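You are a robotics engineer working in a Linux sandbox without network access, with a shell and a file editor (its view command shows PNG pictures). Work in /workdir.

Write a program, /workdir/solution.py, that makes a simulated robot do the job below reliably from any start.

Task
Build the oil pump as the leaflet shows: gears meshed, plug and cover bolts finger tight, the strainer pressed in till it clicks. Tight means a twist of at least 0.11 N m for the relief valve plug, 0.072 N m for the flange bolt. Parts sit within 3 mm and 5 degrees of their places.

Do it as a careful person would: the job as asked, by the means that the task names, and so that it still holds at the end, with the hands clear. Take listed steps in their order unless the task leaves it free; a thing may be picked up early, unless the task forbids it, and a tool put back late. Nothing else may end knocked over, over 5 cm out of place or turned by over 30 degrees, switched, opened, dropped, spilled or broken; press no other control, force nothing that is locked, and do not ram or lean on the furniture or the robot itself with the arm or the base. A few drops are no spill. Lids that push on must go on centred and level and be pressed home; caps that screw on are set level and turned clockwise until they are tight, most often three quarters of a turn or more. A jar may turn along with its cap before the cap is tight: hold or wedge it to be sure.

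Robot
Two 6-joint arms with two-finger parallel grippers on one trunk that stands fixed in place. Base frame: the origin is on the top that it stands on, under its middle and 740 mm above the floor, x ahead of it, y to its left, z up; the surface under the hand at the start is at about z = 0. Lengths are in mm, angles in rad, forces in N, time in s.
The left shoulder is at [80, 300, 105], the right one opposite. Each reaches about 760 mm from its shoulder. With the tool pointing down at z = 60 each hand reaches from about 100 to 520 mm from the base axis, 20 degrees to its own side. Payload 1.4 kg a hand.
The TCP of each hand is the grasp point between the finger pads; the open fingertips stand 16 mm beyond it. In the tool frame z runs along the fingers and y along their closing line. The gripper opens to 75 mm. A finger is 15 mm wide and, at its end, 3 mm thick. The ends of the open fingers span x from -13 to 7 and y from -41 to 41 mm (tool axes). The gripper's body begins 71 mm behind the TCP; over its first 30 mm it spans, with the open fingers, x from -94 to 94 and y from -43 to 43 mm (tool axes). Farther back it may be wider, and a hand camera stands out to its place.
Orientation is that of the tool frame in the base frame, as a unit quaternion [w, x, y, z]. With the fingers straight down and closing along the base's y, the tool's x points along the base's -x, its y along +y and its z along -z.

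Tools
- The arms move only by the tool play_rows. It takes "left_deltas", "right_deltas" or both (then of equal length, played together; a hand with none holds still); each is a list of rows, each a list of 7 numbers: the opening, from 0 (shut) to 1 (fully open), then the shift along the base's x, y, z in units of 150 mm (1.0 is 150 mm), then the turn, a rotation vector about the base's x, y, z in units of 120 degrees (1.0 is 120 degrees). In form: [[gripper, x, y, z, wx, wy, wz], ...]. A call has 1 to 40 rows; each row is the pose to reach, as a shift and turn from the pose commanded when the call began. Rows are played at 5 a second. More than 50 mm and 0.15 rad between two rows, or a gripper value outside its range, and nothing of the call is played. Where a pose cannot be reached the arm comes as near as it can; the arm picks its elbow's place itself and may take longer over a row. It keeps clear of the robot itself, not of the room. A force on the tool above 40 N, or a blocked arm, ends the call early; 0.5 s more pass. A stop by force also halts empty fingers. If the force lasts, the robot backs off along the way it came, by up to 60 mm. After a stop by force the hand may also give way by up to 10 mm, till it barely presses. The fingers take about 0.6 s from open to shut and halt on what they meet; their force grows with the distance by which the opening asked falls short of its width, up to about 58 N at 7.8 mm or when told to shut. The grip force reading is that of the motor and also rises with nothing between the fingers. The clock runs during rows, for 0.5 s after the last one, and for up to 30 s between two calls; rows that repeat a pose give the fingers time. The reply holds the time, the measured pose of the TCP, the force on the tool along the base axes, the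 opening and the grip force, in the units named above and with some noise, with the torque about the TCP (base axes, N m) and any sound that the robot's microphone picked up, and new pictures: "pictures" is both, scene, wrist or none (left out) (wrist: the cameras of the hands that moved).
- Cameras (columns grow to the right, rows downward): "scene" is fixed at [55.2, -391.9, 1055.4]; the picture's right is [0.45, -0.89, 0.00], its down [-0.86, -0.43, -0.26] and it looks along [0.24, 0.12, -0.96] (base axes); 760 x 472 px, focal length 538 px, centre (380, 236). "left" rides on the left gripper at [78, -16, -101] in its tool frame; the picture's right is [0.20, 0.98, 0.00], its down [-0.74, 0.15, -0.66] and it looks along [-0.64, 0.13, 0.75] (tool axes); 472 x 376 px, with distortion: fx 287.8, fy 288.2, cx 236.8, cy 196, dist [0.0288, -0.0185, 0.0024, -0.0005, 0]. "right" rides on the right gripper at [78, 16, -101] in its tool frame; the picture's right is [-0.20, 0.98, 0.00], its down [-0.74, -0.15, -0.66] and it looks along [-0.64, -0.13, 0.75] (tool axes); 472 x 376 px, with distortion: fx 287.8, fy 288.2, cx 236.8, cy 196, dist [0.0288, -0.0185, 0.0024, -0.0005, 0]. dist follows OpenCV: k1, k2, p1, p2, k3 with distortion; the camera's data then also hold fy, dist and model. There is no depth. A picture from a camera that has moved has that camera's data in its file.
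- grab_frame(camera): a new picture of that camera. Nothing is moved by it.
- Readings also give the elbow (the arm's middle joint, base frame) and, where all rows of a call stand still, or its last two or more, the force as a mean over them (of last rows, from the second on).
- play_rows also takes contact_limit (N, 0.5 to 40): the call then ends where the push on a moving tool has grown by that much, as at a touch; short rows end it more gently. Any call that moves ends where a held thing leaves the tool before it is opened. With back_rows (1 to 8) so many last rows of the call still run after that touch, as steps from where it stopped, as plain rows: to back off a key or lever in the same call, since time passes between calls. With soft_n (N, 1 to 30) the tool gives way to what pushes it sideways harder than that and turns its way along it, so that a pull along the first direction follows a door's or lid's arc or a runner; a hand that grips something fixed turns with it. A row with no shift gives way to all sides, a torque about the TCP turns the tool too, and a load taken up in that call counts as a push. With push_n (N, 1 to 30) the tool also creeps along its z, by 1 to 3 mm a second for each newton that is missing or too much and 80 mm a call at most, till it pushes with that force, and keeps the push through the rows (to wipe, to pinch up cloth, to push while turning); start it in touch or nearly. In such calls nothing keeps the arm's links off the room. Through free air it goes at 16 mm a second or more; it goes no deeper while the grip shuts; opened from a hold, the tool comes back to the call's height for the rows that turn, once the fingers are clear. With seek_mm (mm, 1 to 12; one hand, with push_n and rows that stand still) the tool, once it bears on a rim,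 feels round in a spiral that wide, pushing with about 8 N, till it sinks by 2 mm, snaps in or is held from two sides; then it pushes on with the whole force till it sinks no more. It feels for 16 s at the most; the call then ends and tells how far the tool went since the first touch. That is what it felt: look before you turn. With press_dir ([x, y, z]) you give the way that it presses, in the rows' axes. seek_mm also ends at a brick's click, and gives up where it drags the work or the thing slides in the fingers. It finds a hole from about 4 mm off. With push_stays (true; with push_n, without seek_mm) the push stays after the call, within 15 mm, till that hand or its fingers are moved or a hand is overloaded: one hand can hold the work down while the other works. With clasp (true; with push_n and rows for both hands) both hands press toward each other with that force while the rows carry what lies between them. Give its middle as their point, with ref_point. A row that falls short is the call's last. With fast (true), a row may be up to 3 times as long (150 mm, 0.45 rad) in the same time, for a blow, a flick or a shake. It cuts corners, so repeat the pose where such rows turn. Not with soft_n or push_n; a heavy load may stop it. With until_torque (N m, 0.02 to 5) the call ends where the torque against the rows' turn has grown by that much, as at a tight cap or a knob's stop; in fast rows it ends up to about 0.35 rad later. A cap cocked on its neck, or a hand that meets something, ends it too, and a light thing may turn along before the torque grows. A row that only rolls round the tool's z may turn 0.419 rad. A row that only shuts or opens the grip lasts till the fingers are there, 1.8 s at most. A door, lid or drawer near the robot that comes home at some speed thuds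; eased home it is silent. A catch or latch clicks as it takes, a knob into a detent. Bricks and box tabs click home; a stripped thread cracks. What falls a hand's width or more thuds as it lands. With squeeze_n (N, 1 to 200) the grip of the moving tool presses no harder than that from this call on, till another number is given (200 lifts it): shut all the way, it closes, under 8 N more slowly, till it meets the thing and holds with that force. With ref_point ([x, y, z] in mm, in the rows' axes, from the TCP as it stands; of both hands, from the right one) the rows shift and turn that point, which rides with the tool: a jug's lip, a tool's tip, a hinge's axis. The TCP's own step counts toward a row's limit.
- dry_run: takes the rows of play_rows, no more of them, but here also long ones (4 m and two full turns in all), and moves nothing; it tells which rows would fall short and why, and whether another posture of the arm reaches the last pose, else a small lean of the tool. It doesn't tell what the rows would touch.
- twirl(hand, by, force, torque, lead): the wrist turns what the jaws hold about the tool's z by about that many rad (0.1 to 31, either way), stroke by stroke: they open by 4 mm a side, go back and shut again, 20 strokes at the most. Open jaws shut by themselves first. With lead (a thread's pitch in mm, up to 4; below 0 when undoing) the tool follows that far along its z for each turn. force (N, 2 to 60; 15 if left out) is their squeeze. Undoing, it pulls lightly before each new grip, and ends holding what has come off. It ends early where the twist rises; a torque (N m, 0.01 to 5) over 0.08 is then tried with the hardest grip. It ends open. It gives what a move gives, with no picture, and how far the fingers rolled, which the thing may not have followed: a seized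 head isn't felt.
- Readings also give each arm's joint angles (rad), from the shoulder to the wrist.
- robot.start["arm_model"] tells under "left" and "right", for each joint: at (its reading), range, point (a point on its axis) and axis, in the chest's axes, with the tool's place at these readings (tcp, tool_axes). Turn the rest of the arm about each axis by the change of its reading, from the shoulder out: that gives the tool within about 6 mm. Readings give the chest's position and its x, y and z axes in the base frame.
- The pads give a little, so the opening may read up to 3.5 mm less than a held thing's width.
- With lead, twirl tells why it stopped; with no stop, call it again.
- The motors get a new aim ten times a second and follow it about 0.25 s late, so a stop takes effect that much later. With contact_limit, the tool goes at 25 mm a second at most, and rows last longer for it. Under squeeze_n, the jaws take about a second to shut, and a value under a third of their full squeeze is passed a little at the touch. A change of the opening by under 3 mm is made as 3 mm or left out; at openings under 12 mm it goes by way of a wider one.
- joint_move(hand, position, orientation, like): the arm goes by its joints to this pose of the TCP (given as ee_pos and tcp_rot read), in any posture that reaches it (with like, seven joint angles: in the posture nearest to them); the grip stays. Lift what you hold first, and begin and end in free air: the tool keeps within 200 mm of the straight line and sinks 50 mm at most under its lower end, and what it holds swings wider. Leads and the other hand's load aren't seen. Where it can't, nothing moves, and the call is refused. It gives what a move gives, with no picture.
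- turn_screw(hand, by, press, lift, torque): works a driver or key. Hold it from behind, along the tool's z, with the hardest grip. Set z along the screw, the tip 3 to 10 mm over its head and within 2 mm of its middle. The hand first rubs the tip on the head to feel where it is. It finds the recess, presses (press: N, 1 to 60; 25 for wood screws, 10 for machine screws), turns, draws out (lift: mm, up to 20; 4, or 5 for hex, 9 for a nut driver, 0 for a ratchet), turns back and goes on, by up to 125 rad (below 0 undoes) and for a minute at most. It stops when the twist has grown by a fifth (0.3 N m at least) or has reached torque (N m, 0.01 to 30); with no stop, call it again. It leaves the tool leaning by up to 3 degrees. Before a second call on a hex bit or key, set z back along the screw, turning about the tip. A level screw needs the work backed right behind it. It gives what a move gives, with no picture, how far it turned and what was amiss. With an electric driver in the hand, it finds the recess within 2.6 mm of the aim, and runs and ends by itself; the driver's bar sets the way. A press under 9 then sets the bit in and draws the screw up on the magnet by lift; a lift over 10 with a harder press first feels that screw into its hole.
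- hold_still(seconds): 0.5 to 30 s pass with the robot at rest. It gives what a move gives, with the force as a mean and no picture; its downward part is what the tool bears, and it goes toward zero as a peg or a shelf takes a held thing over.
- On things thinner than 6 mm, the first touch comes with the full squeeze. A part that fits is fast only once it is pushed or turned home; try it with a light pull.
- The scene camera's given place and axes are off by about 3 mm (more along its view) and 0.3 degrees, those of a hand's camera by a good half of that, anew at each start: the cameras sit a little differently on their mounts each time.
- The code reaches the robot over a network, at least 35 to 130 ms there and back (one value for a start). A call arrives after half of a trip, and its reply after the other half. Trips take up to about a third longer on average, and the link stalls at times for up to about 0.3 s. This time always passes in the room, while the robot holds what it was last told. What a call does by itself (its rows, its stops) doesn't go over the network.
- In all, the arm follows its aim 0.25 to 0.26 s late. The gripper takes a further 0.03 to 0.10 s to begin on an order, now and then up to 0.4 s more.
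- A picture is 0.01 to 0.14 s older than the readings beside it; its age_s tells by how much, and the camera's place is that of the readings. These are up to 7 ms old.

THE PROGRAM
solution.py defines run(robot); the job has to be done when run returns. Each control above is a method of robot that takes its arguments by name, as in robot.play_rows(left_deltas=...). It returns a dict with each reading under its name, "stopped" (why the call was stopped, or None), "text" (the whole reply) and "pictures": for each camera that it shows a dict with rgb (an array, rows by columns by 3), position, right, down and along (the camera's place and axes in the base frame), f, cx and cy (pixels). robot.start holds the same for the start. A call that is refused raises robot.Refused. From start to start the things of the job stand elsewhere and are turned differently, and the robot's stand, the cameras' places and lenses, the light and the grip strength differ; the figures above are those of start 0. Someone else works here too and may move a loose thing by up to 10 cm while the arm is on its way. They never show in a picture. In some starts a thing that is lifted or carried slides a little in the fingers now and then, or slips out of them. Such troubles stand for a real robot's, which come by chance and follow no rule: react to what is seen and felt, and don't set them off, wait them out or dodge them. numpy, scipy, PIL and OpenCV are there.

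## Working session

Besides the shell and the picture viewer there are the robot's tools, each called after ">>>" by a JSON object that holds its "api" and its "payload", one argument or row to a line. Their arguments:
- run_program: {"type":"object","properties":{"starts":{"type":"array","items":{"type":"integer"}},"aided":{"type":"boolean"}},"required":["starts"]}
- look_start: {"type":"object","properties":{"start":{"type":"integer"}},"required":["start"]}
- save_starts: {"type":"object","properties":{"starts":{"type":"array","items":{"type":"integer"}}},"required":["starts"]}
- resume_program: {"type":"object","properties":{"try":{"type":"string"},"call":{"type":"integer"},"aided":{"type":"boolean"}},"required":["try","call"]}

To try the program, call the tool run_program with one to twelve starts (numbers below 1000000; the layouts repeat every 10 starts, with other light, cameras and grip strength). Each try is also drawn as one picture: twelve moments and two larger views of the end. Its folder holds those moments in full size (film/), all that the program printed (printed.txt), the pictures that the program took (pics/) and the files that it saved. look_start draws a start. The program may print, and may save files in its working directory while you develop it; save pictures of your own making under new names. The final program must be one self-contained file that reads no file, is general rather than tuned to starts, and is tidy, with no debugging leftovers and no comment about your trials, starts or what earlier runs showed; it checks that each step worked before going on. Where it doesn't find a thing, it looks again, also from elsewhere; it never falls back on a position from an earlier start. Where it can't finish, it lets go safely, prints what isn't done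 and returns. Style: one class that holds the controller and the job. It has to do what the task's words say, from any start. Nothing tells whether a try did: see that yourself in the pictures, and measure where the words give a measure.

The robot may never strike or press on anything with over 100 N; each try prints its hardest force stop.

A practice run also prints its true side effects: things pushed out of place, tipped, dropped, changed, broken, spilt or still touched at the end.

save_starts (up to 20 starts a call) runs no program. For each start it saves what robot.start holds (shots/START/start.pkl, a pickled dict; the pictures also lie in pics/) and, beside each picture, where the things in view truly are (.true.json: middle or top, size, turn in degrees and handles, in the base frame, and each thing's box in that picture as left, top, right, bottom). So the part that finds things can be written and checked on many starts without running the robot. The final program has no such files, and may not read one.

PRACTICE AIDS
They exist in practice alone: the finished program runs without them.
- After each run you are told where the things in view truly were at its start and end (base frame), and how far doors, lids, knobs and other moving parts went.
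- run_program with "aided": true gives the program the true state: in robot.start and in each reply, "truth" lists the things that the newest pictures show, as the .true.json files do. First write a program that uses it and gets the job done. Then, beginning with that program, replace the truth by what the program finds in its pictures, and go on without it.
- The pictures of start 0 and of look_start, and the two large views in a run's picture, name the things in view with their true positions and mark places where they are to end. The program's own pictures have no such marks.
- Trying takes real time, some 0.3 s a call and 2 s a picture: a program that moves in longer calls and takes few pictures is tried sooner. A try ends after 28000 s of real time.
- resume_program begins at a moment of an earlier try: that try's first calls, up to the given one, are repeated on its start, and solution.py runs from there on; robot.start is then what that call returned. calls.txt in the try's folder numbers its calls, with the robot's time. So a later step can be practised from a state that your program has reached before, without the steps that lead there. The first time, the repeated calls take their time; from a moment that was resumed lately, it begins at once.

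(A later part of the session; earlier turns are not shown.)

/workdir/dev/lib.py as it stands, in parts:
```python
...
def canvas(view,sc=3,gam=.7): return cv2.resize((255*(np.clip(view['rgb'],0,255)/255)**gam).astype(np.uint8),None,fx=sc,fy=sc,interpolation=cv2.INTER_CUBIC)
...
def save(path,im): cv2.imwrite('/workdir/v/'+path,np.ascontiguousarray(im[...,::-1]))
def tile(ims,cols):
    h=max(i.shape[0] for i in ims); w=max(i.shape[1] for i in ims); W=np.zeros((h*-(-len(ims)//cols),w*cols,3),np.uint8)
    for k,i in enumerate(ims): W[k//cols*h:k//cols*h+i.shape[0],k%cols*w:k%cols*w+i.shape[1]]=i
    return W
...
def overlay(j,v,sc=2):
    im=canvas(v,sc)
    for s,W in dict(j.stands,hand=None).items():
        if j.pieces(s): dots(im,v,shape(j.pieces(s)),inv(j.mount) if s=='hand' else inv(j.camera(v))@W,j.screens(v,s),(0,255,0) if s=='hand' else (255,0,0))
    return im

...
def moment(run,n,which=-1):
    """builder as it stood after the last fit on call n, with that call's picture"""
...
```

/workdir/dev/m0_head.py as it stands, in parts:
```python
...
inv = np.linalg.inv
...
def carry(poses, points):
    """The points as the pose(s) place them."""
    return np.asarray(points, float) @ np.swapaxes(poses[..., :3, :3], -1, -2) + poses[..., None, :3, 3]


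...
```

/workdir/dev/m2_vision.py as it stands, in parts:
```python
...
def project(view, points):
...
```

```bash
cd /workdir/dev; cat m6_screw.py m7_all.py devlog.py x18.py sm.sh n.sh
```

```text
    # ------------------------------------------------------------ screwing

    def see_cover(self):
        """Measures how far the cover is turned in the play of its dowels; the bolts draw it into line."""
        cover, pivot, fits = self.part("cover"), np.mean(DOWEL_HOLES, axis=0), []
        for turn in rad(np.arange(-2.1, 2.2, 0.7)):
            cover["at"] = flat(*pivot, DECK, turn) @ flat(*-pivot)
            where, share = self.match(self.view, "pump", self.stands["pump"], 1.5, STEADY)
            fits.append((share - abs(turn), cover["at"], where))
        _, cover["at"], self.stands["pump"] = max(fits, key=lambda fit: fit[0])
        self.note("cover", np.degrees(yaw_of(cover["at"])), np.array([fit[0] * 100 for fit in fits]))

    def round_head(self, part, angles):
        """Upright tool pose(s) on a screw's head, turned by angles from the arm's plane."""
        head = self.where(part) @ pose(grip_axis(part["kind"]))
        return pose(head[:3, 3]) @ heading(self.bearing(head) + angles) @ pose([-1.5, 0, -16])

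    def roll(self, part):
        """The angle of round_head at which the hand stands."""
        return wrap(yaw_of(self.tool()) + np.pi - self.bearing(self.where(part)))

    def wind_back(self, part):
        """Turns the open fingers back to a pair of flats, measures the head and shuts the fingers on it."""
        def flats(limit):
            return limit - (limit + self.bearing(self.where(part)) - yaw_of(self.where(part))) % (np.pi / 3)

        start, now = flats(rad(100)), self.roll(part)
        self.grip(1.16 * GRIPS[part["kind"]][0] + 9)
        self.glide(self.round_head(part, np.linspace(now, start, 2 + int(abs(start - now) / 0.115))[1:]), look=True)
        self.see("pump", 3, part)
        self.see_part(part, [0.2, 0.2, 1.0, 0.002, 0.002, 1], grid([0], [0], [0], [0], [0], np.linspace(-0.5, 0.5, 13)))
        goal = self.round_head(part, flats(min(start + rad(30), rad(106))))
        miss = twist(inv(goal) @ self.tool())
        if norm(miss * [0.6, 0.5, 1, 0, 0, 12]) > 1.4:
            self.settle(goal, 1.5, step=20)
        self.grip(0)
        return miss

    def turn_head(self, part, by, step, **limits):
        """Turns the gripped head clockwise. Returns how far it went."""
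        before, start = self.roll(part), self.tool_at(self.aim)
        angles = np.r_[np.linspace(0, by, 2 + int(by / step))[1:], by, by]
        axis, lead = self.where(part)[:3, 3], THREADS[part["kind"]][0] / (2 * np.pi)
        self.steer(flat(*axis[:2], axis[2] - lead * angles, -angles) @ pose(-axis) @ start, TIP, 0, **limits)
        turned = before - self.roll(part)
        part["at"] = part["at"] @ flat(0, 0, -lead * turned, -turned)
        return turned

    def stroke_head(self, part, frictions):
        """One stroke of the hand. Tells whether the screw is now tight."""
        end, wanted = rad(-88), THREADS[part["kind"]][1]
        self.turn_head(part, self.roll(part) - end, 0.14, until_torque=0.17)
        if not self.state["stopped"]:
            frictions.append(self.state["right_wrist_torque"][2])
            return False
        width, grown, most = self.width(), 0.0, 0.0
        while self.roll(part) > end and self.turn_head(part, rad(5 if grown > 0.1 else 12), 0.1) > rad(-3):
            grown = self.state["right_wrist_torque"][2] - np.median(frictions or [0.1])
            most = max(most, grown)
            self.note("twist", grown, self.width())
            if most > wanted or (most > 0.2 and self.width() > width + 0.5):
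                return True
        return False

    def tighten(self, part, home, strokes=24):
        """Screws a plug or bolt down, stroke by stroke, till it is tight."""
        kind, frictions, top = part["kind"], [], part["at"][2, 3]
        self.travel(pose([0, 0, 18]) @ self.round_head(part, 0), 1.16 * GRIPS[kind][0] + 9)
        self.settle(self.round_head(part, 0), 2)
        for count in range(strokes):
            miss = self.wind_back(part)
            height, width = part["at"][2, 3], self.width()
            need(count < 6 or height < top - 1.2, f"the {kind} has not caught its thread")
            tight = self.stroke_head(part, frictions)
            self.note("stroke", count, height, width, miss, frictions[-1:], self.state["right_force"])
            if tight and height < home + 2.2:
                self.turn_head(part, rad(-3), 0.1)
                self.let_go(part, "pump", part["at"])
                return
        self.let_go(part, "pump", part["at"])
        need(strokes < 24, f"the {kind} does not get tight")


    # ------------------------------------------------------------ the whole job

    def place(self, part, axis, mouth, loose, home):
        """Brings a part from wherever it is into its seat."""
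        kind = part["kind"]
        seat = self.seat_for(kind, axis, loose)
        for _ in range(4):
            station = None if part["on"] == "hand" else self.take(part, seat)
            if station is None:
                break
            self.set_down(part, station)
            self.hunt(part, seat)
        need(part["on"] == "hand", f"no grip on the {kind} suits its seat")
        seat = self.insert(part, seat, mouth - loose)
        if kind == "strainer":
            self.press_home(part, seat, mouth - loose)
        rest = loose if kind in THREADS else home
        self.let_go(part, "pump", pose([0, 0, rest - mouth]) @ seat)
        if not self.in_hole(part):
            self.lose(part)
        need(self.clicked if kind == "strainer" else part["at"][2, 3] < rest + 2.5, f"the {kind} is not home")

    def attempt(self, part, axis, mouth, loose, home):
        """Carries a step of the leaflet on from wherever its part is."""
        kind = part["kind"]
        if part["on"] is None:
            self.hunt(part, self.seat_for(kind, axis, loose if kind in THREADS else home))
        fast = self.clicked if kind == "strainer" else part["at"][2, 3] < (loose - 1.5 if kind in THREADS else home + 2.5)
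        if part["on"] != "pump" or not fast:
            self.clicked = False
            self.place(part, axis, mouth, loose, home)
        if kind in ("cover", "bolt"):
            self.see_cover()
        if kind in THREADS:
            self.tighten(part, home)

    def fit(self, kind, *seat):
        """One step of the leaflet; what goes wrong in it is made good, a few times over."""
        part = next(part for part in self.parts if part["kind"] == kind and part["on"] != "pump")
        self.shunned = []
        for again in range(7):
            try:
                if again:
                    self.back_off(again % 3 == 0)
                return self.attempt(part, *seat)
            except (RuntimeError, self.robot.Refused) as trouble:
                self.note("TROUBLE", trouble)
                need(again < 6, trouble)
                self.shunned.append(self.tool())

    def back_off(self, empty):
        """Gets the hand clear of whatever it was working on; if so told, it lays its load down."""
        held = [part for part in self.parts if part["on"] == "hand"]
        if not held:
            self.grip(max(self.width() + 9, self.opening))
        self.rise(30, 4, 0.7)
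        if held and empty:
            self.set_down(held[0])

    def build(self):
        left = list(STEPS)
        try:
            self.park_left()
            self.survey()
            while left:
                self.fit(*left[0])
                left.pop(0)
        except (RuntimeError, self.robot.Refused) as trouble:
            print(f"Gave up: {trouble}. Not done: {', '.join(step[0] for step in left)}.")
        try:
            self.back_off(True)
        except (RuntimeError, self.robot.Refused) as trouble:
            print(f"The hand may not be clear: {trouble}.")


def run(robot):
    PumpBuilder(robot).build()

import pickle, time, sys, traceback, copy
np.set_printoptions(suppress=True, linewidth=200, precision=1)
class Logged:
    def __init__(s, robot): s.r = robot; s.log = []; s.start = robot.start; s.Refused = robot.Refused; s.out = open('notes.txt', 'w'); s.fits = []; s.base = 0
    def __getattr__(s, name):
        def f(**k):
            r = getattr(s.r, name)(**k); s.log.append((name, k, r))
            if r.get('time_s', 0) > getattr(type(s), 'cap', 2300): raise TimeoutError('cap')
            if r.get('stopped'): print(f'   [{len(s.log)}] STOP', r['stopped'][:90], file=s.out)
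            if 'out of reach' in r['text']: print(f'   [{len(s.log)}] REACH', r['text'].split('out of reach')[1][40:140], file=s.out)
            if r.get('heard'): print(f'   [{len(s.log)}] HEARD', r['heard'], file=s.out)
            return r
        return f
    def save(s):
        s.out.close()
        for _, _, r in s.log:
            for p in (r.get('pictures') or {}).values(): p['rgb'] = cv2.imencode('.png', p['rgb'])[1]
        pickle.dump((s.start, s.log), open('log.pkl', 'wb')); pickle.dump(s.fits, open('fits.pkl', 'wb'))
def fmt(x):
    if isinstance(x, np.ndarray) and x.shape == (6,): return str(x * [1,1,1,57.3,57.3,57.3] + 0)
    return f'{x:.2f}' if isinstance(x, float) else str(x)
TN = {'drive gear': 'drive', 'bolt': 'flange'}
class Dev(PumpBuilder):
    def note(s, *w):
        if isinstance(w[-1], tuple): w = w[:-1]
        if w[0] in ('see', 'part', 'MOVED', 'spied', 'closer'): s.robot.fits.append((len(s.robot.log), w[:3], s.snapshot()))
        if w[0] in ('sunk', 'seated', 'proud', 'shut', 'stroke', 'hover', 'spied', 'closer'): w = w + (s.true(),)
        print(f'[{len(s.robot.log)}|{s.state["time_s"]:.0f}]', *map(fmt, w), file=s.robot.out, flush=True)
    def true(s):
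        at = s.tool()[:3, 3]; T = [t for r in [x[2] for x in s.robot.log if x[2].get('pictures')][-1:] for t in r.get('truth', []) if TN.get(s.kind, s.kind) in t['name']]
        t = min(T, key=lambda t: norm(t['centre'] - at), default=None)
        return t and f"T{[int(x) for x in t['centre'][:2]]} z{[int(x) for x in t['foot_top_z']]} y{t['yaw']:.0f} t{t['tilt']}"
    def snapshot(s): return copy.deepcopy({k: v for k, v in s.__dict__.items() if k not in ('robot', 'state', 'view')})
    def keep(s, name):
        pickle.dump(s.snapshot(), open(name + '.state', 'wb')); print('KEPT', name, 'after call', len(s.robot.log), file=s.robot.out)
    @classmethod
    def back(c, L, path):
        s = c.__new__(c); s.__dict__.update(pickle.load(open('/workdir/runs/' + path + '.state', 'rb'))); s.robot = L; s.state = L.start; s.view = None; return s
    def some(s, kind, on=None): return next(p for p in s.parts if p['kind'] == kind and (p['on'] != 'pump' if on is None else p['on'] == on))
    def fit(s, *step):
        s.kind = step[0]; k = sum(p['on'] == 'pump' for p in s.parts); s.keep(f's{k}'); s.note('=====', step[0]); return PumpBuilder.fit(s, *step)
def guarded(L, f):
    try: f(); print('END', L.log[-1][2].get('time_s'))
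    except Exception as e: traceback.print_exc(file=L.out); print('FAILED', len(L.log), repr(e))
    finally: L.save()
import os, random
START=int(os.getcwd().split('start')[-1]) if 'start' in os.getcwd() else 0
EARLY=[(k,1) for k in range(9)]
LATE=[(6,0),(7,0),(8,0),(13,1),(9,1),(10,1),(11,1),(12,1)]
class Dropper(Logged):
    armed=None; cap=2000
    def play_rows(s, **k):
        f=Logged.__getattr__(s,'play_rows'); rows=k.get('right_deltas'); held=[p for p in s.job.parts if p['on']=='hand']
        if s.armed is None or not held or rows is None: return f(**k)
        if s.armed>=len(rows): s.armed-=len(rows); return f(**k)
        n=s.armed; s.armed=None; rows=[list(r) for r in (rows+rows[-1:]*2)[:n+2]]
        for r in rows[n:]: r[0]=min(1,(held[0]['width']+12)/75)
        f(right_deltas=rows,pictures='none'); r=dict(f(right_deltas=[[0]*7],pictures=k['pictures'])); r['stopped']='the held thing left the tool'
        s.job.state=r; s.job.note('DROPPED',n,s.job.where(held[0])[:3,3]); return r
class Drop(Dev):
    def tighten(s, part, home): pass
    def build(s):
        s.park_left(); s.survey(); plan=LATE if START%2 else EARLY
        if plan is LATE: plan=plan[:3]+plan[4:]+plan[3:4]
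        for k,drop in plan:
            part=s.some(STEPS[k][0]); s.robot.armed=random.Random(START*20+k).randint(8,62) if drop else None
            try: s.fit(*STEPS[k])
            except RuntimeError as e:
                s.note('TROUBLE','GAVE UP',e,s.true()); s.robot.armed=None; s.back_off(True)
                if k in (1,8): break
                s.parts=[p for p in s.parts if p is not part]; s.stands.pop(part['kind'],None)
def run(robot):
    L=Dropper(robot); L.job=j=Drop(L); guarded(L, j.build)
#!/bin/bash
# sm.sh run starts... : one-line story per start
r=$1; shift
for s in "$@"; do echo -n "--- $s: "; ./n.sh ${r}_$s 0 9999 | grep -E "TROUBLE|=====|DROPPED|STOP|Error" | sed -E 's/ T\[.*//; s/ TROUBLE( the)?/ !/; s/ DROPPED.*/ DROP/; s/ =====/=/; s/ STOP.*force.*/ FORCE/; s/ STOP.*held.*/ SLIP/; s/^ *\[//; s/\]//' | grep -v "is lost" | cut -c1-46 | awk -F'[ =]' '{k=$0; sub(/^[0-9]+/,"",k); if(k==p){c++} else {if(c)printf "(+%d)",c; c=0; printf "; %s",$0}; p=k} END{if(c)printf "(+%d)",c; print ""}'; done
#!/bin/bash
# n.sh run from to [grep -v pattern]
grep -v -E "^KEPT|${4:- see | part }" /workdir/runs/${1/_/_start}/notes.txt | awk -F'[][|]' -v a=$2 -v b=$3 '$2+0>=a && $2+0<=b' | sed -E 's/\|[0-9]+\]/]/; s/ +/ /g; s/\[ /[/g; s/\. / /g; s/-0 /0 /g; s/ \]/]/g' | cut -c1-130
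```

```bash
cd /workdir/dev; ./sm.sh 025 11 13 15 17 19 21 12 14 16 18 22 24; ./n.sh 025_21 0 75
```

```text
--- 11: ; 16= dowel(+1); 42= cover; 56= bolt; 66 DROP; 77 ! fingers did not shut on the bolt(+2); 110= bolt; 122 DROP; 178= bolt; 191 DROP; 208= bolt; 217 DROP; 256= strainer; 267 DROP
--- 13: ; 16= dowel(+1); 51= cover; 66= bolt; 75 DROP; 106= bolt; 118 DROP; 134= bolt; 144 DROP; 154 SLIP(+5); 210= bolt; 221 DROP; 239= strainer; 251 DROP; 261 ! strainer has moved; 273 FORCE; 273 ! hand met something
--- 15: ; 16= dowel(+1); 41= cover; 55= bolt; 65 DROP; 83= bolt; 96 DROP; 112= bolt; 125 DROP; 141= bolt; 151 DROP; 167 ! fingers did not shut on the bolt; 196= strainer; 208 DROP
--- 17: ; 16= dowel(+1); 41= cover; 57= bolt; 69 DROP; 109= bolt; 120 DROP; 162= bolt; 172 DROP; 182 ! fingers did not shut on the bolt(+1); 207= bolt; 216 DROP; 250= strainer; 260 DROP
--- 19: ; 16= dowel(+1); 43= cover; 56= bolt; 67 DROP; 82= bolt; 94 DROP; 127= bolt; 137 DROP; 158= bolt; 171 DROP; 208= strainer; 218 DROP
--- 21: ; 16= dowel(+1); 61 ! dowel does not go in; 87 ! dowel has moved(+1); 144= cover; 159= bolt; 172 DROP; 187= bolt; 196 DROP; 275 ! no grip on the bolt suits its seat; 290= bolt; 301 DROP; 310 FORCE; 310 ! hand met something; 317 ! hand rests on something(+2); 339 ! bolt has moved; 339 ! GAVE UP the bolt has moved; 341= bolt; 346 ! fingers did not shut on the bolt; 361 ! bolt block does not show well enough(+5); 429 ! GAVE UP the bolt block does not show wel; 431= strainer; 440 ! bolt block does not show well enough(+1); 463 ! bolt block has moved(+1); 490 DROP
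--- 12: ; 16= spindle; 27 DROP; 39 ! spindle has moved(+1); 66 ! fingers did not shut on the spindle; 76= drive gear; 89 DROP; 92= idler gear; 101 DROP; 118 ! idler gear is out of reach(+1); 133 ! GAVE UP the idler gear is out of reach; 135= plunger; 146 DROP; 159 ! fingers did not shut on the plunger(+3); 211 ! plunger is not home; 219 ! fingers did not shut on the plunger; 219 ! GAVE UP the fingers did not shut on the ; 221= spring; 230 ! hand rests on something; 233 DROP; 315 ! spring does not go in; 317 ! hand met something; 326= plug; 336 DROP; 346 ! plug has moved(+1); 358 ! fingers did not shut on the plug; 365 ! hand rests on something(+1); 384 ! GAVE UP the hand rests on something; 386= dowel; 392 FORCE; 392 ! hand met something; 404 DROP; 414 ! hand met something; 418 FORCE; 418 ! hand met something; 438 SLIP; 474= dowel; 484 DROP; 487= cover; 496 ! hand rests on something; 500 DROP; 509 ! cover has moved; 525 ! hand rests on something(+1); 564 ! cover does not go in; 564 ! GAVE UP the cover does not go in
--- 14: ; 16= spindle; 26 DROP; 40 ! fingers did not shut on the spindle; 53 ! spindle has moved(+2); 73 ! GAVE UP the spindle has moved; 75= drive gear; 83 DROP; 100= idler gear; 111 DROP; 154 ! idler gear does not go in; 173= plunger; 185 DROP; 189= spring; 207 ! fingers did not shut on the spring(+1); 232 ! spring has moved; 247 DROP; 267 FORCE; 316 ! spring does not go in; 316 ! GAVE UP the spring does not go in; 327= plug; 344 DROP; 360= dowel; 370 DROP; 373= dowel; 383 DROP; 386= cover; 400 DROP
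--- 16: ; 16= spindle; 26 DROP; 29= drive gear; 39 DROP; 67 ! drive gear is not to be found
--- 18: ; 16= spindle; 26 DROP; 77= drive gear; 85 SLIP; 92 ! drive gear has moved; 104 DROP; 134= idler gear; 147 DROP; 150= plunger; 163 DROP; 167= spring; 179 DROP; 200= plug; 212 DROP; 248= dowel; 258 DROP; 311= dowel; 320 DROP; 341 FORCE; 342= cover; 356 DROP
--- 22: ; 16= spindle; 25 DROP; 54 ! hand rests on something(+1); 115= drive gear; 124 DROP; 171= idler gear; 185 DROP; 188= plunger; 201 DROP; 226= spring; 236 DROP; 249 FORCE; 249 ! fingers did not shut on the spring; 330 ! spring has moved(+1); 383= plug; 390 SLIP; 403 DROP; 453 ! hand rests on something; 478= dowel; 495 DROP; 498= dowel; 509 DROP; 543= cover; 554 DROP
--- 24: ; 16= spindle; 26 DROP; 35 ! spindle has moved; 52 ! hand rests on something; 75 ! spindle has moved; 75 ! GAVE UP the spindle has moved; 77= drive gear; 88 DROP; 107 ! drive gear has moved(+1); 151 ! hand rests on something; 151 ! GAVE UP the hand rests on something
[4] found pump 0.95 [369.1 -141.4 3.5]
[16] calibrated 11 [0 0.4 1.3 -0.2 0.9] -1.93 [77.1 16.3 -99.7]
[16] found bolt block 0.62 [533.8 -395.3 -3.2]
[16] found parts block 0.78 [157.5 -144 -1.9]
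[16] found leaflet 0.96 [606.6 27.6 -2.9]
[16] found cover 0.87 [547.7 -169 -2]
[16] found idler gear 0.89 [249.5 38.1 -2.9]
[16] ===== dowel
[17] grip dowel 0.00 0 10 0.32 0.32 False
[21] shut 8.60 55.70 [-0.6 -0.4 -0.1 -0.1 0.1 0] T[119, -108] z[14, 34] y-70 t0
[25] hover [-1.3 -1.4 1.4 -0.1 0.6 0.1] T[372, -119] z[74, 95] y-135 t3
[26] hover [0.9 -0.3 4 0.1 -0.4 0.1] T[374, -117] z[76, 97] y-135 t2
[27] sunk 8.00 [0.7 0 -8.2 0 -0.3 0.1] [-3.8, -2.8, -3.2] T[374, -117] z[64, 85] y-135 t2
[29] seated 0.74 [-0.3 -0.2 -1 0 0 0] T[373, -118] z[60, 80] y-135 t0
[29] ===== dowel
[30] grip dowel 0.00 0 8 1.42 0.47 False
[34] shut 8.60 55.70 [0.3 -0.1 0.3 0 -0.2 0.5] T[136, -155] z[14, 34] y-69 t0
[38] hover [1.5 -0.8 2.4 -0.3 0.3 -0.2] T[400, -144] z[75, 95] y-135 t2
[39] hover [-2.1 0.4 3.3 0 0.6 0] T[398, -143] z[76, 96] y-134 t2
[40] hover [-2.1 0.6 3.6 0.1 0.8 0.2] T[400, -143] z[76, 97] y-134 t1
[41] sunk 8.00 [-0.3 1.4 -1 1.1 -0.4 0] [4.8, 1.7, 13.5] T[402, -142] z[72, 92] y-135 t2
[42] hover [-1.4 0.3 2.1 0.1 0 0.1] T[400, -144] z[75, 95] y-135 t1
[43] SLID? 0.49 0.56
[43] hover [-1.7 0.5 2.7 -0.1 0.2 0.1] T[401, -144] z[76, 96] y-135 t1
[44] SLID? 0.31 0.54
[44] hover [-2.4 0.5 3.7 0.5 2.6 -0.2] T[404, -144] z[77, 98] y-135 t1
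[45] sunk 8.00 [-1.6 0.6 -2 0.7 0.2 -0.1] [-4.9, -3.4, 3.7] T[404, -144] z[72, 92] y-135 t2
[46] SLID? 0.37 0.47
[46] hover [-2.8 0.4 3.1 0.8 10.1 -0.9] T[405, -144] z[77, 97] y-135 t2
[47] SLID? 0.40 0.31
[47] hover [-0.3 0.8 3.9 0.2 0.4 0.1] T[406, -144] z[78, 100] y-133 t12
[48] sunk 8.00 [2.2 1.1 -2.8 0.8 -0.6 -0.1] [4.4, 1.7, 10.4] T[407, -144] z[71, 94] y-133 t13
[49] SLID? 0.36 0.38
[49] hover [-2.4 0.5 2.2 -0.1 1.5 0] T[405, -145] z[76, 98] y-133 t12
[50] SLID? 0.26 0.44
[50] hover [-1.9 0.4 1.8 0.1 -3.1 0.1] T[407, -145] z[77, 100] y-133 t14
[51] SLID? 0.20 0.29
[51] hover [5 -1.8 4.6 0 -4.9 0] T[409, -148] z[79, 101] y-134 t11
[52] sunk 8.00 [4.7 1.8 -2.3 0.7 -1.4 -0.2] [-4.3, -1.6, 6.6] T[412, -145] z[72, 93] y-134 t7
[53] SLID? 0.36 0.39
[53] hover [0.6 0.7 2.7 -0.1 0.2 -0.2] T[406, -145] z[77, 98] y-134 t6
[54] sunk 8.00 [-0.2 -0.1 -2.3 0.4 -0.5 0] [-5.7, -2.4, 6.1] T[405, -145] z[71, 93] y-134 t6
[55] SLID? 0.36 0.42
[55] hover [1.1 1.1 2.8 0.1 -0.6 0.1] T[406, -145] z[77, 98] y-134 t6
[56] SLID? 0.36 0.38
[56] hover [0.2 0.8 3.8 0.1 0.1 0] T[406, -145] z[78, 99] y-134 t5
[57] sunk 8.00 [0.1 2 -2.2 0.5 -0.2 0] [-0.9, 1.1, 7.8] T[405, -145] z[72, 93] y-134 t6
[58] SLID? 0.33 0.38
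[58] hover [0.8 0.5 2.6 0.2 -0.1 0] T[406, -145] z[76, 98] y-134 t6
[59] sunk 8.00 [2.4 -0.2 -2.4 0.7 -1.2 0] [-3.0, -1.3, 7.5] T[404, -146] z[71, 93] y-134 t7
[60] SLID? 0.48 0.49
[60] hover [-1 0.3 0.8 -0.3 0.2 0.1] T[404, -145] z[75, 96] y-134 t5
[61] sunk 8.00 [-0.8 1.5 -2.2 0.8 -0.5 0] [5.6, 2.0, 11.7] T[407, -145] z[72, 93] y-135 t6
[61] TROUBLE the dowel does not go in
[63] SLID? 0.31 0.38
[64] SLID? 0.28 0.38
[64] hover [-2.8 0.4 2.9 -0.1 10.7 0.2] T[404, -138] z[77, 98] y-74 t5
[65] SLID? 0.21 0.36
[65] hover [-2.3 0.3 2.1 -0.4 -4.9 -0.4] T[404, -139] z[78, 101] y-74 t16
[66] SLID? 0.15 0.37
[66] hover [-3.9 0.4 3.7 0.5 11.3 -0.7] T[407, -136] z[80, 102] y-74 t11
[68] sunk 8.00 [0.4 0.2 -8.5 0.1 -0.3 0.2] [5.3, 2.6, 1.0] T[408, -135] z[69, 93] y-72 t23
[70] seated 0.32 [0 0 0 0 0 -0.] T[373, -118] z[60, 80] y-135 t0
[70] seated 0.16 [0 0 0 0 0 -0.] T[373, -118] z[60, 80] y-135 t0
[70] TROUBLE the dowel is lost
[73] seated 0.21 [0 0 0 0 0 0.] T[373, -118] z[60, 80] y-135 t0
[73] seated 0.15 [0 0 0 0 0 0.] T[373, -118] z[60, 80] y-135 t0
[74] spied 0 0.49 [385.7 -148.5 69.8 -46.9 90] T[373, -118] z[60, 80] y-135 t0
[75] spied 1 0.64 [307.9 -145.9 70.2 42.9 90] T[373, -118] z[60, 80] y-135 t0
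```

```bash
cd /workdir/dev; cat ov.py lib.py; ./n.sh 025_21 33 47 XXXX
```

```text
# usage: ov.py out cols scale [crop] run:call ...
from lib import *
import sys
out,cols,sc=sys.argv[1],int(sys.argv[2]),float(sys.argv[3]); A=sys.argv[4:]; crop=A[0]=='crop'; ims=[]
for a in A[crop:]:
    r,n=a.split(':'); r=r.replace('_','_start')
    for k in n.split(','):
        j=moment(r,int(k)); im=overlay(j,j.view,sc)
        im=np.ascontiguousarray(im[int(70*sc):int(240*sc),int(165*sc):int(305*sc)] if crop else im[:int(320*sc)])
        cv2.putText(im,f'{r[:3]}_{r[9:]}:{k}',(3,12),0,.45,(255,255,0)); ims.append(im)
save(out,tile(ims,cols))
import pickle,os
_d=os.path.dirname(os.path.abspath(__file__))
import glob
exec(compile(''.join(open(f).read() for f in sorted(glob.glob(_d+'/m[0-9]_*.py'))),'/workdir/solution.py','exec'))
np.set_printoptions(suppress=True,linewidth=200,precision=2)
MOUNT = frame([78, 16.4, -101.5], [[-0.2028, 0.9792, 0], [-0.7389, -0.153, -0.6562], [-0.6425, -0.133, 0.7546]])
def load(run): return pickle.load(open(f'/workdir/runs/{run}/log.pkl','rb'))
def campose(p): return frame(p['position'],[p['right'],p['down'],p['along']])
def canvas(view,sc=3,gam=.7): return cv2.resize((255*(np.clip(view['rgb'],0,255)/255)**gam).astype(np.uint8),None,fx=sc,fy=sc,interpolation=cv2.INTER_CUBIC)
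def dots(im,view,model,where,screens=(),col=(255,0,0)):
    sc=im.shape[1]/view['rgb'].shape[1]
    for p in project(view,carry(where,showing(view,model,where,screens)[0])): cv2.circle(im,tuple(int(x) for x in((p+.5)*sc-.5)*16),14,col,-1,cv2.LINE_AA,4)
    return im
def save(path,im): cv2.imwrite('/workdir/v/'+path,np.ascontiguousarray(im[...,::-1]))
def tile(ims,cols):
    h=max(i.shape[0] for i in ims); w=max(i.shape[1] for i in ims); W=np.zeros((h*-(-len(ims)//cols),w*cols,3),np.uint8)
    for k,i in enumerate(ims): W[k//cols*h:k//cols*h+i.shape[0],k%cols*w:k%cols*w+i.shape[1]]=i
    return W
def angles_of(ch,r):
    return inverse(ch,campose(r['pictures']['right'])@inv(MOUNT),np.array(r['right_joint angles'])[JOINTS])[0]
OFF0=rad([0,-.5,1.1,-.6,-1.55,-4.6]); M0=MOUNT.copy(); M0[:3,3]=[81.8,17.5,-102.5]
def views_of(run,off=OFF0,M=M0):
    st,log=load(run); ch=chain_of(st,'right'); V={}
    for n,tag,k,r,c in log:
        if r.get('pictures') and 'right' in r['pictures'] and 'right_ee_pos' in r:
            v=develop(r['pictures']['right']); v['q']=angles_of(ch,r); v['camera']=pose([0,0,2])@forward(ch,v['q']+off)[0]@M
            v['screens']=[(shape(bulk(gripper(r['right_gripper_width']))),inv(M))]; V[tag]=v
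    return st,V
class R: pass
def replay(run):
    st,log=load(run); r=R(); r.start=st; j=PumpBuilder(r); V=[]; T={}
    for n,k,rep in log:
        j.state=rep
        if rep.get('pictures'): j.take_in(rep['pictures']['right']); V.append(j.view)
        for t in rep.get('truth',[]): T[t['name'].replace('wide ','').replace('pump ','')]=t
    return j,V,T
def xyy(P): return np.r_[P[:3,3],np.degrees(yaw_of(P)),np.degrees(tilt_of(P))].round(1)
def overlay(j,v,sc=2):
    im=canvas(v,sc)
    for s,W in dict(j.stands,hand=None).items():
        if j.pieces(s): dots(im,v,shape(j.pieces(s)),inv(j.mount) if s=='hand' else inv(j.camera(v))@W,j.screens(v,s),(0,255,0) if s=='hand' else (255,0,0))
    return im

def rgb_of(p): return p['rgb'] if p['rgb'].ndim==3 else cv2.imdecode(p['rgb'],1)
_C={}
def moment(run,n,which=-1):
    """builder as it stood after the last fit on call n, with that call's picture"""
    if run not in _C: _C.clear(); _C[run]=load(run)+(pickle.load(open(f'/workdir/runs/{run}/fits.pkl','rb')),)
    st,log,fits=_C[run]
    while not (log[n-1][2].get('pictures') or {}).get('right'): n-=1
    F=[f for f in fits if f[0]==n] or [f for f in fits if f[0]<=n][-1:]
    import copy
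    j=PumpBuilder.__new__(PumpBuilder); j.__dict__.update(copy.deepcopy(F[which][2])); j.stands.pop('hand',0); j.state=log[n-1][2]; p=dict(j.state['pictures']['right']); p['rgb']=rgb_of(p); j.take_in(p); return j
[34] see parts block 0.89 [0.2 -0.4 0 -0.2 0 0.1]
[34] shut 8.60 55.70 [0.3 -0.1 0.3 0 -0.2 0.5] T[136, -155] z[14, 34] y-69 t0
[36] part dowel 0.70 [0.2 0 0 -0.1 -1.8 0] 19
[37] see pump 0.97 [1.3 -0.2 -0.4 0 0.3 -0.4]
[37] part dowel 0.64 [-0.1 0.1 0 0 -0.2 -0.2] 20
[38] see pump 0.95 [-0.4 0.7 0.4 0 -0.1 0.2]
[38] part dowel 0.63 [-0.1 0.1 0 0 0.2 0] 21
[38] hover [1.5 -0.8 2.4 -0.3 0.3 -0.2] T[400, -144] z[75, 95] y-135 t2
[39] see pump 0.91 [0.1 0.1 0 -0.1 0.1 0.2]
[39] part dowel 0.61 [-1.6 0.4 0 0 0.7 0.1] 23
[39] hover [-2.1 0.4 3.3 0 0.6 0] T[398, -143] z[76, 96] y-134 t2
[40] see pump 0.92 [0 0 -0.2 -0.1 0.1 0]
[40] part dowel 0.57 [-1.9 -0.6 0 -0.1 0.8 0.1] 30
[40] hover [-2.1 0.6 3.6 0.1 0.8 0.2] T[400, -143] z[76, 97] y-134 t1
[41] see pump 0.96 [0 -0.2 -1.4 -0.1 0 0.1]
[41] sunk 8.00 [-0.3 1.4 -1 1.1 -0.4 0] [4.8, 1.7, 13.5] T[402, -142] z[72, 92] y-135 t2
[42] see pump 0.91 [0.3 0.3 1.5 -0.1 0 0]
[42] part dowel 0.67 [0.1 0.9 0 0.1 -0.1 -0.1] 28
[42] hover [-1.4 0.3 2.1 0.1 0 0.1] T[400, -144] z[75, 95] y-135 t1
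[43] see pump 0.95 [0.1 0.4 0.3 0.1 0 0]
[43] part dowel 0.49 [-1.1 0.1 -0.1 0 0.1 0.1] 32
[43] part dowel 0.56 [-2 0 -1.1 -0.3 -9.4 -0.1] 34
[43] SLID? 0.49 0.56
[43] hover [-1.7 0.5 2.7 -0.1 0.2 0.1] T[401, -144] z[76, 96] y-135 t1
[44] see pump 0.97 [0.1 -0.9 -0.5 0 0 -0.1]
[44] part dowel 0.31 [0.1 0.7 0 0.1 -0.3 0.1] 35
[44] part dowel 0.54 [-2.6 -0.7 -0.7 0.2 2.8 -0.2] 39
[44] SLID? 0.31 0.54
[44] hover [-2.4 0.5 3.7 0.5 2.6 -0.2] T[404, -144] z[77, 98] y-135 t1
[45] see pump 0.96 [-0.2 0.1 -0.8 -0.1 0.1 0.1]
[45] sunk 8.00 [-1.6 0.6 -2 0.7 0.2 -0.1] [-4.9, -3.4, 3.7] T[404, -144] z[72, 92] y-135 t2
[46] see pump 0.97 [0.1 -0.3 1.1 -0.1 0.1 -0.2]
[46] part dowel 0.37 [-1.8 -0.2 -0.1 0.1 0 -0.1] 44
[46] part dowel 0.47 [-0.6 -0.4 0 0.7 10 -0.9] 44
[46] SLID? 0.37 0.47
[46] hover [-2.8 0.4 3.1 0.8 10.1 -0.9] T[405, -144] z[77, 97] y-135 t2
[47] see pump 0.92 [1.2 -0.8 -0.2 -0.2 0 -0.1]
[47] part dowel 0.40 [0 0.5 0 0.1 0.4 0] 42
[47] part dowel 0.31 [4.2 0 1.7 -0.1 2.9 0.1] 26
[47] SLID? 0.40 0.31
[47] hover [-0.3 0.8 3.9 0.2 0.4 0.1] T[406, -144] z[78, 100] y-133 t12
```

```bash
cd /workdir/dev; cat > hv.py <<'E'
# usage: hv.py out cols run:call,... : raw crop + overlay crop of held part
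from lib import *
import sys
out,cols=sys.argv[1],int(sys.argv[2]); ims=[]; sc=4
for a in sys.argv[3:]:
    r,n=a.split(':'); r=r.replace('_','_start')
    for k in n.split(','):
        j=moment(r,int(k)); v=j.view
        c=project(v,carry(inv(j.mount),[(2,0,14)]))[0]; x,y=(c*sc).astype(int); h=40*sc
        a=canvas(v,sc,.6)[y-h:y+h,x-h:x+h]; b=overlay(j,v,sc)[y-h:y+h,x-h:x+h]
        im=np.ascontiguousarray(np.vstack([a,b])); cv2.putText(im,f'{r[:3]}_{r[9:]}:{k}',(3,12),0,.45,(255,255,0)); ims.append(im)
save(out,tile(ims,cols))
E
python3 hv.py a.png 5 025_21:36,38,39,40,44
```

```text
(no output)
```

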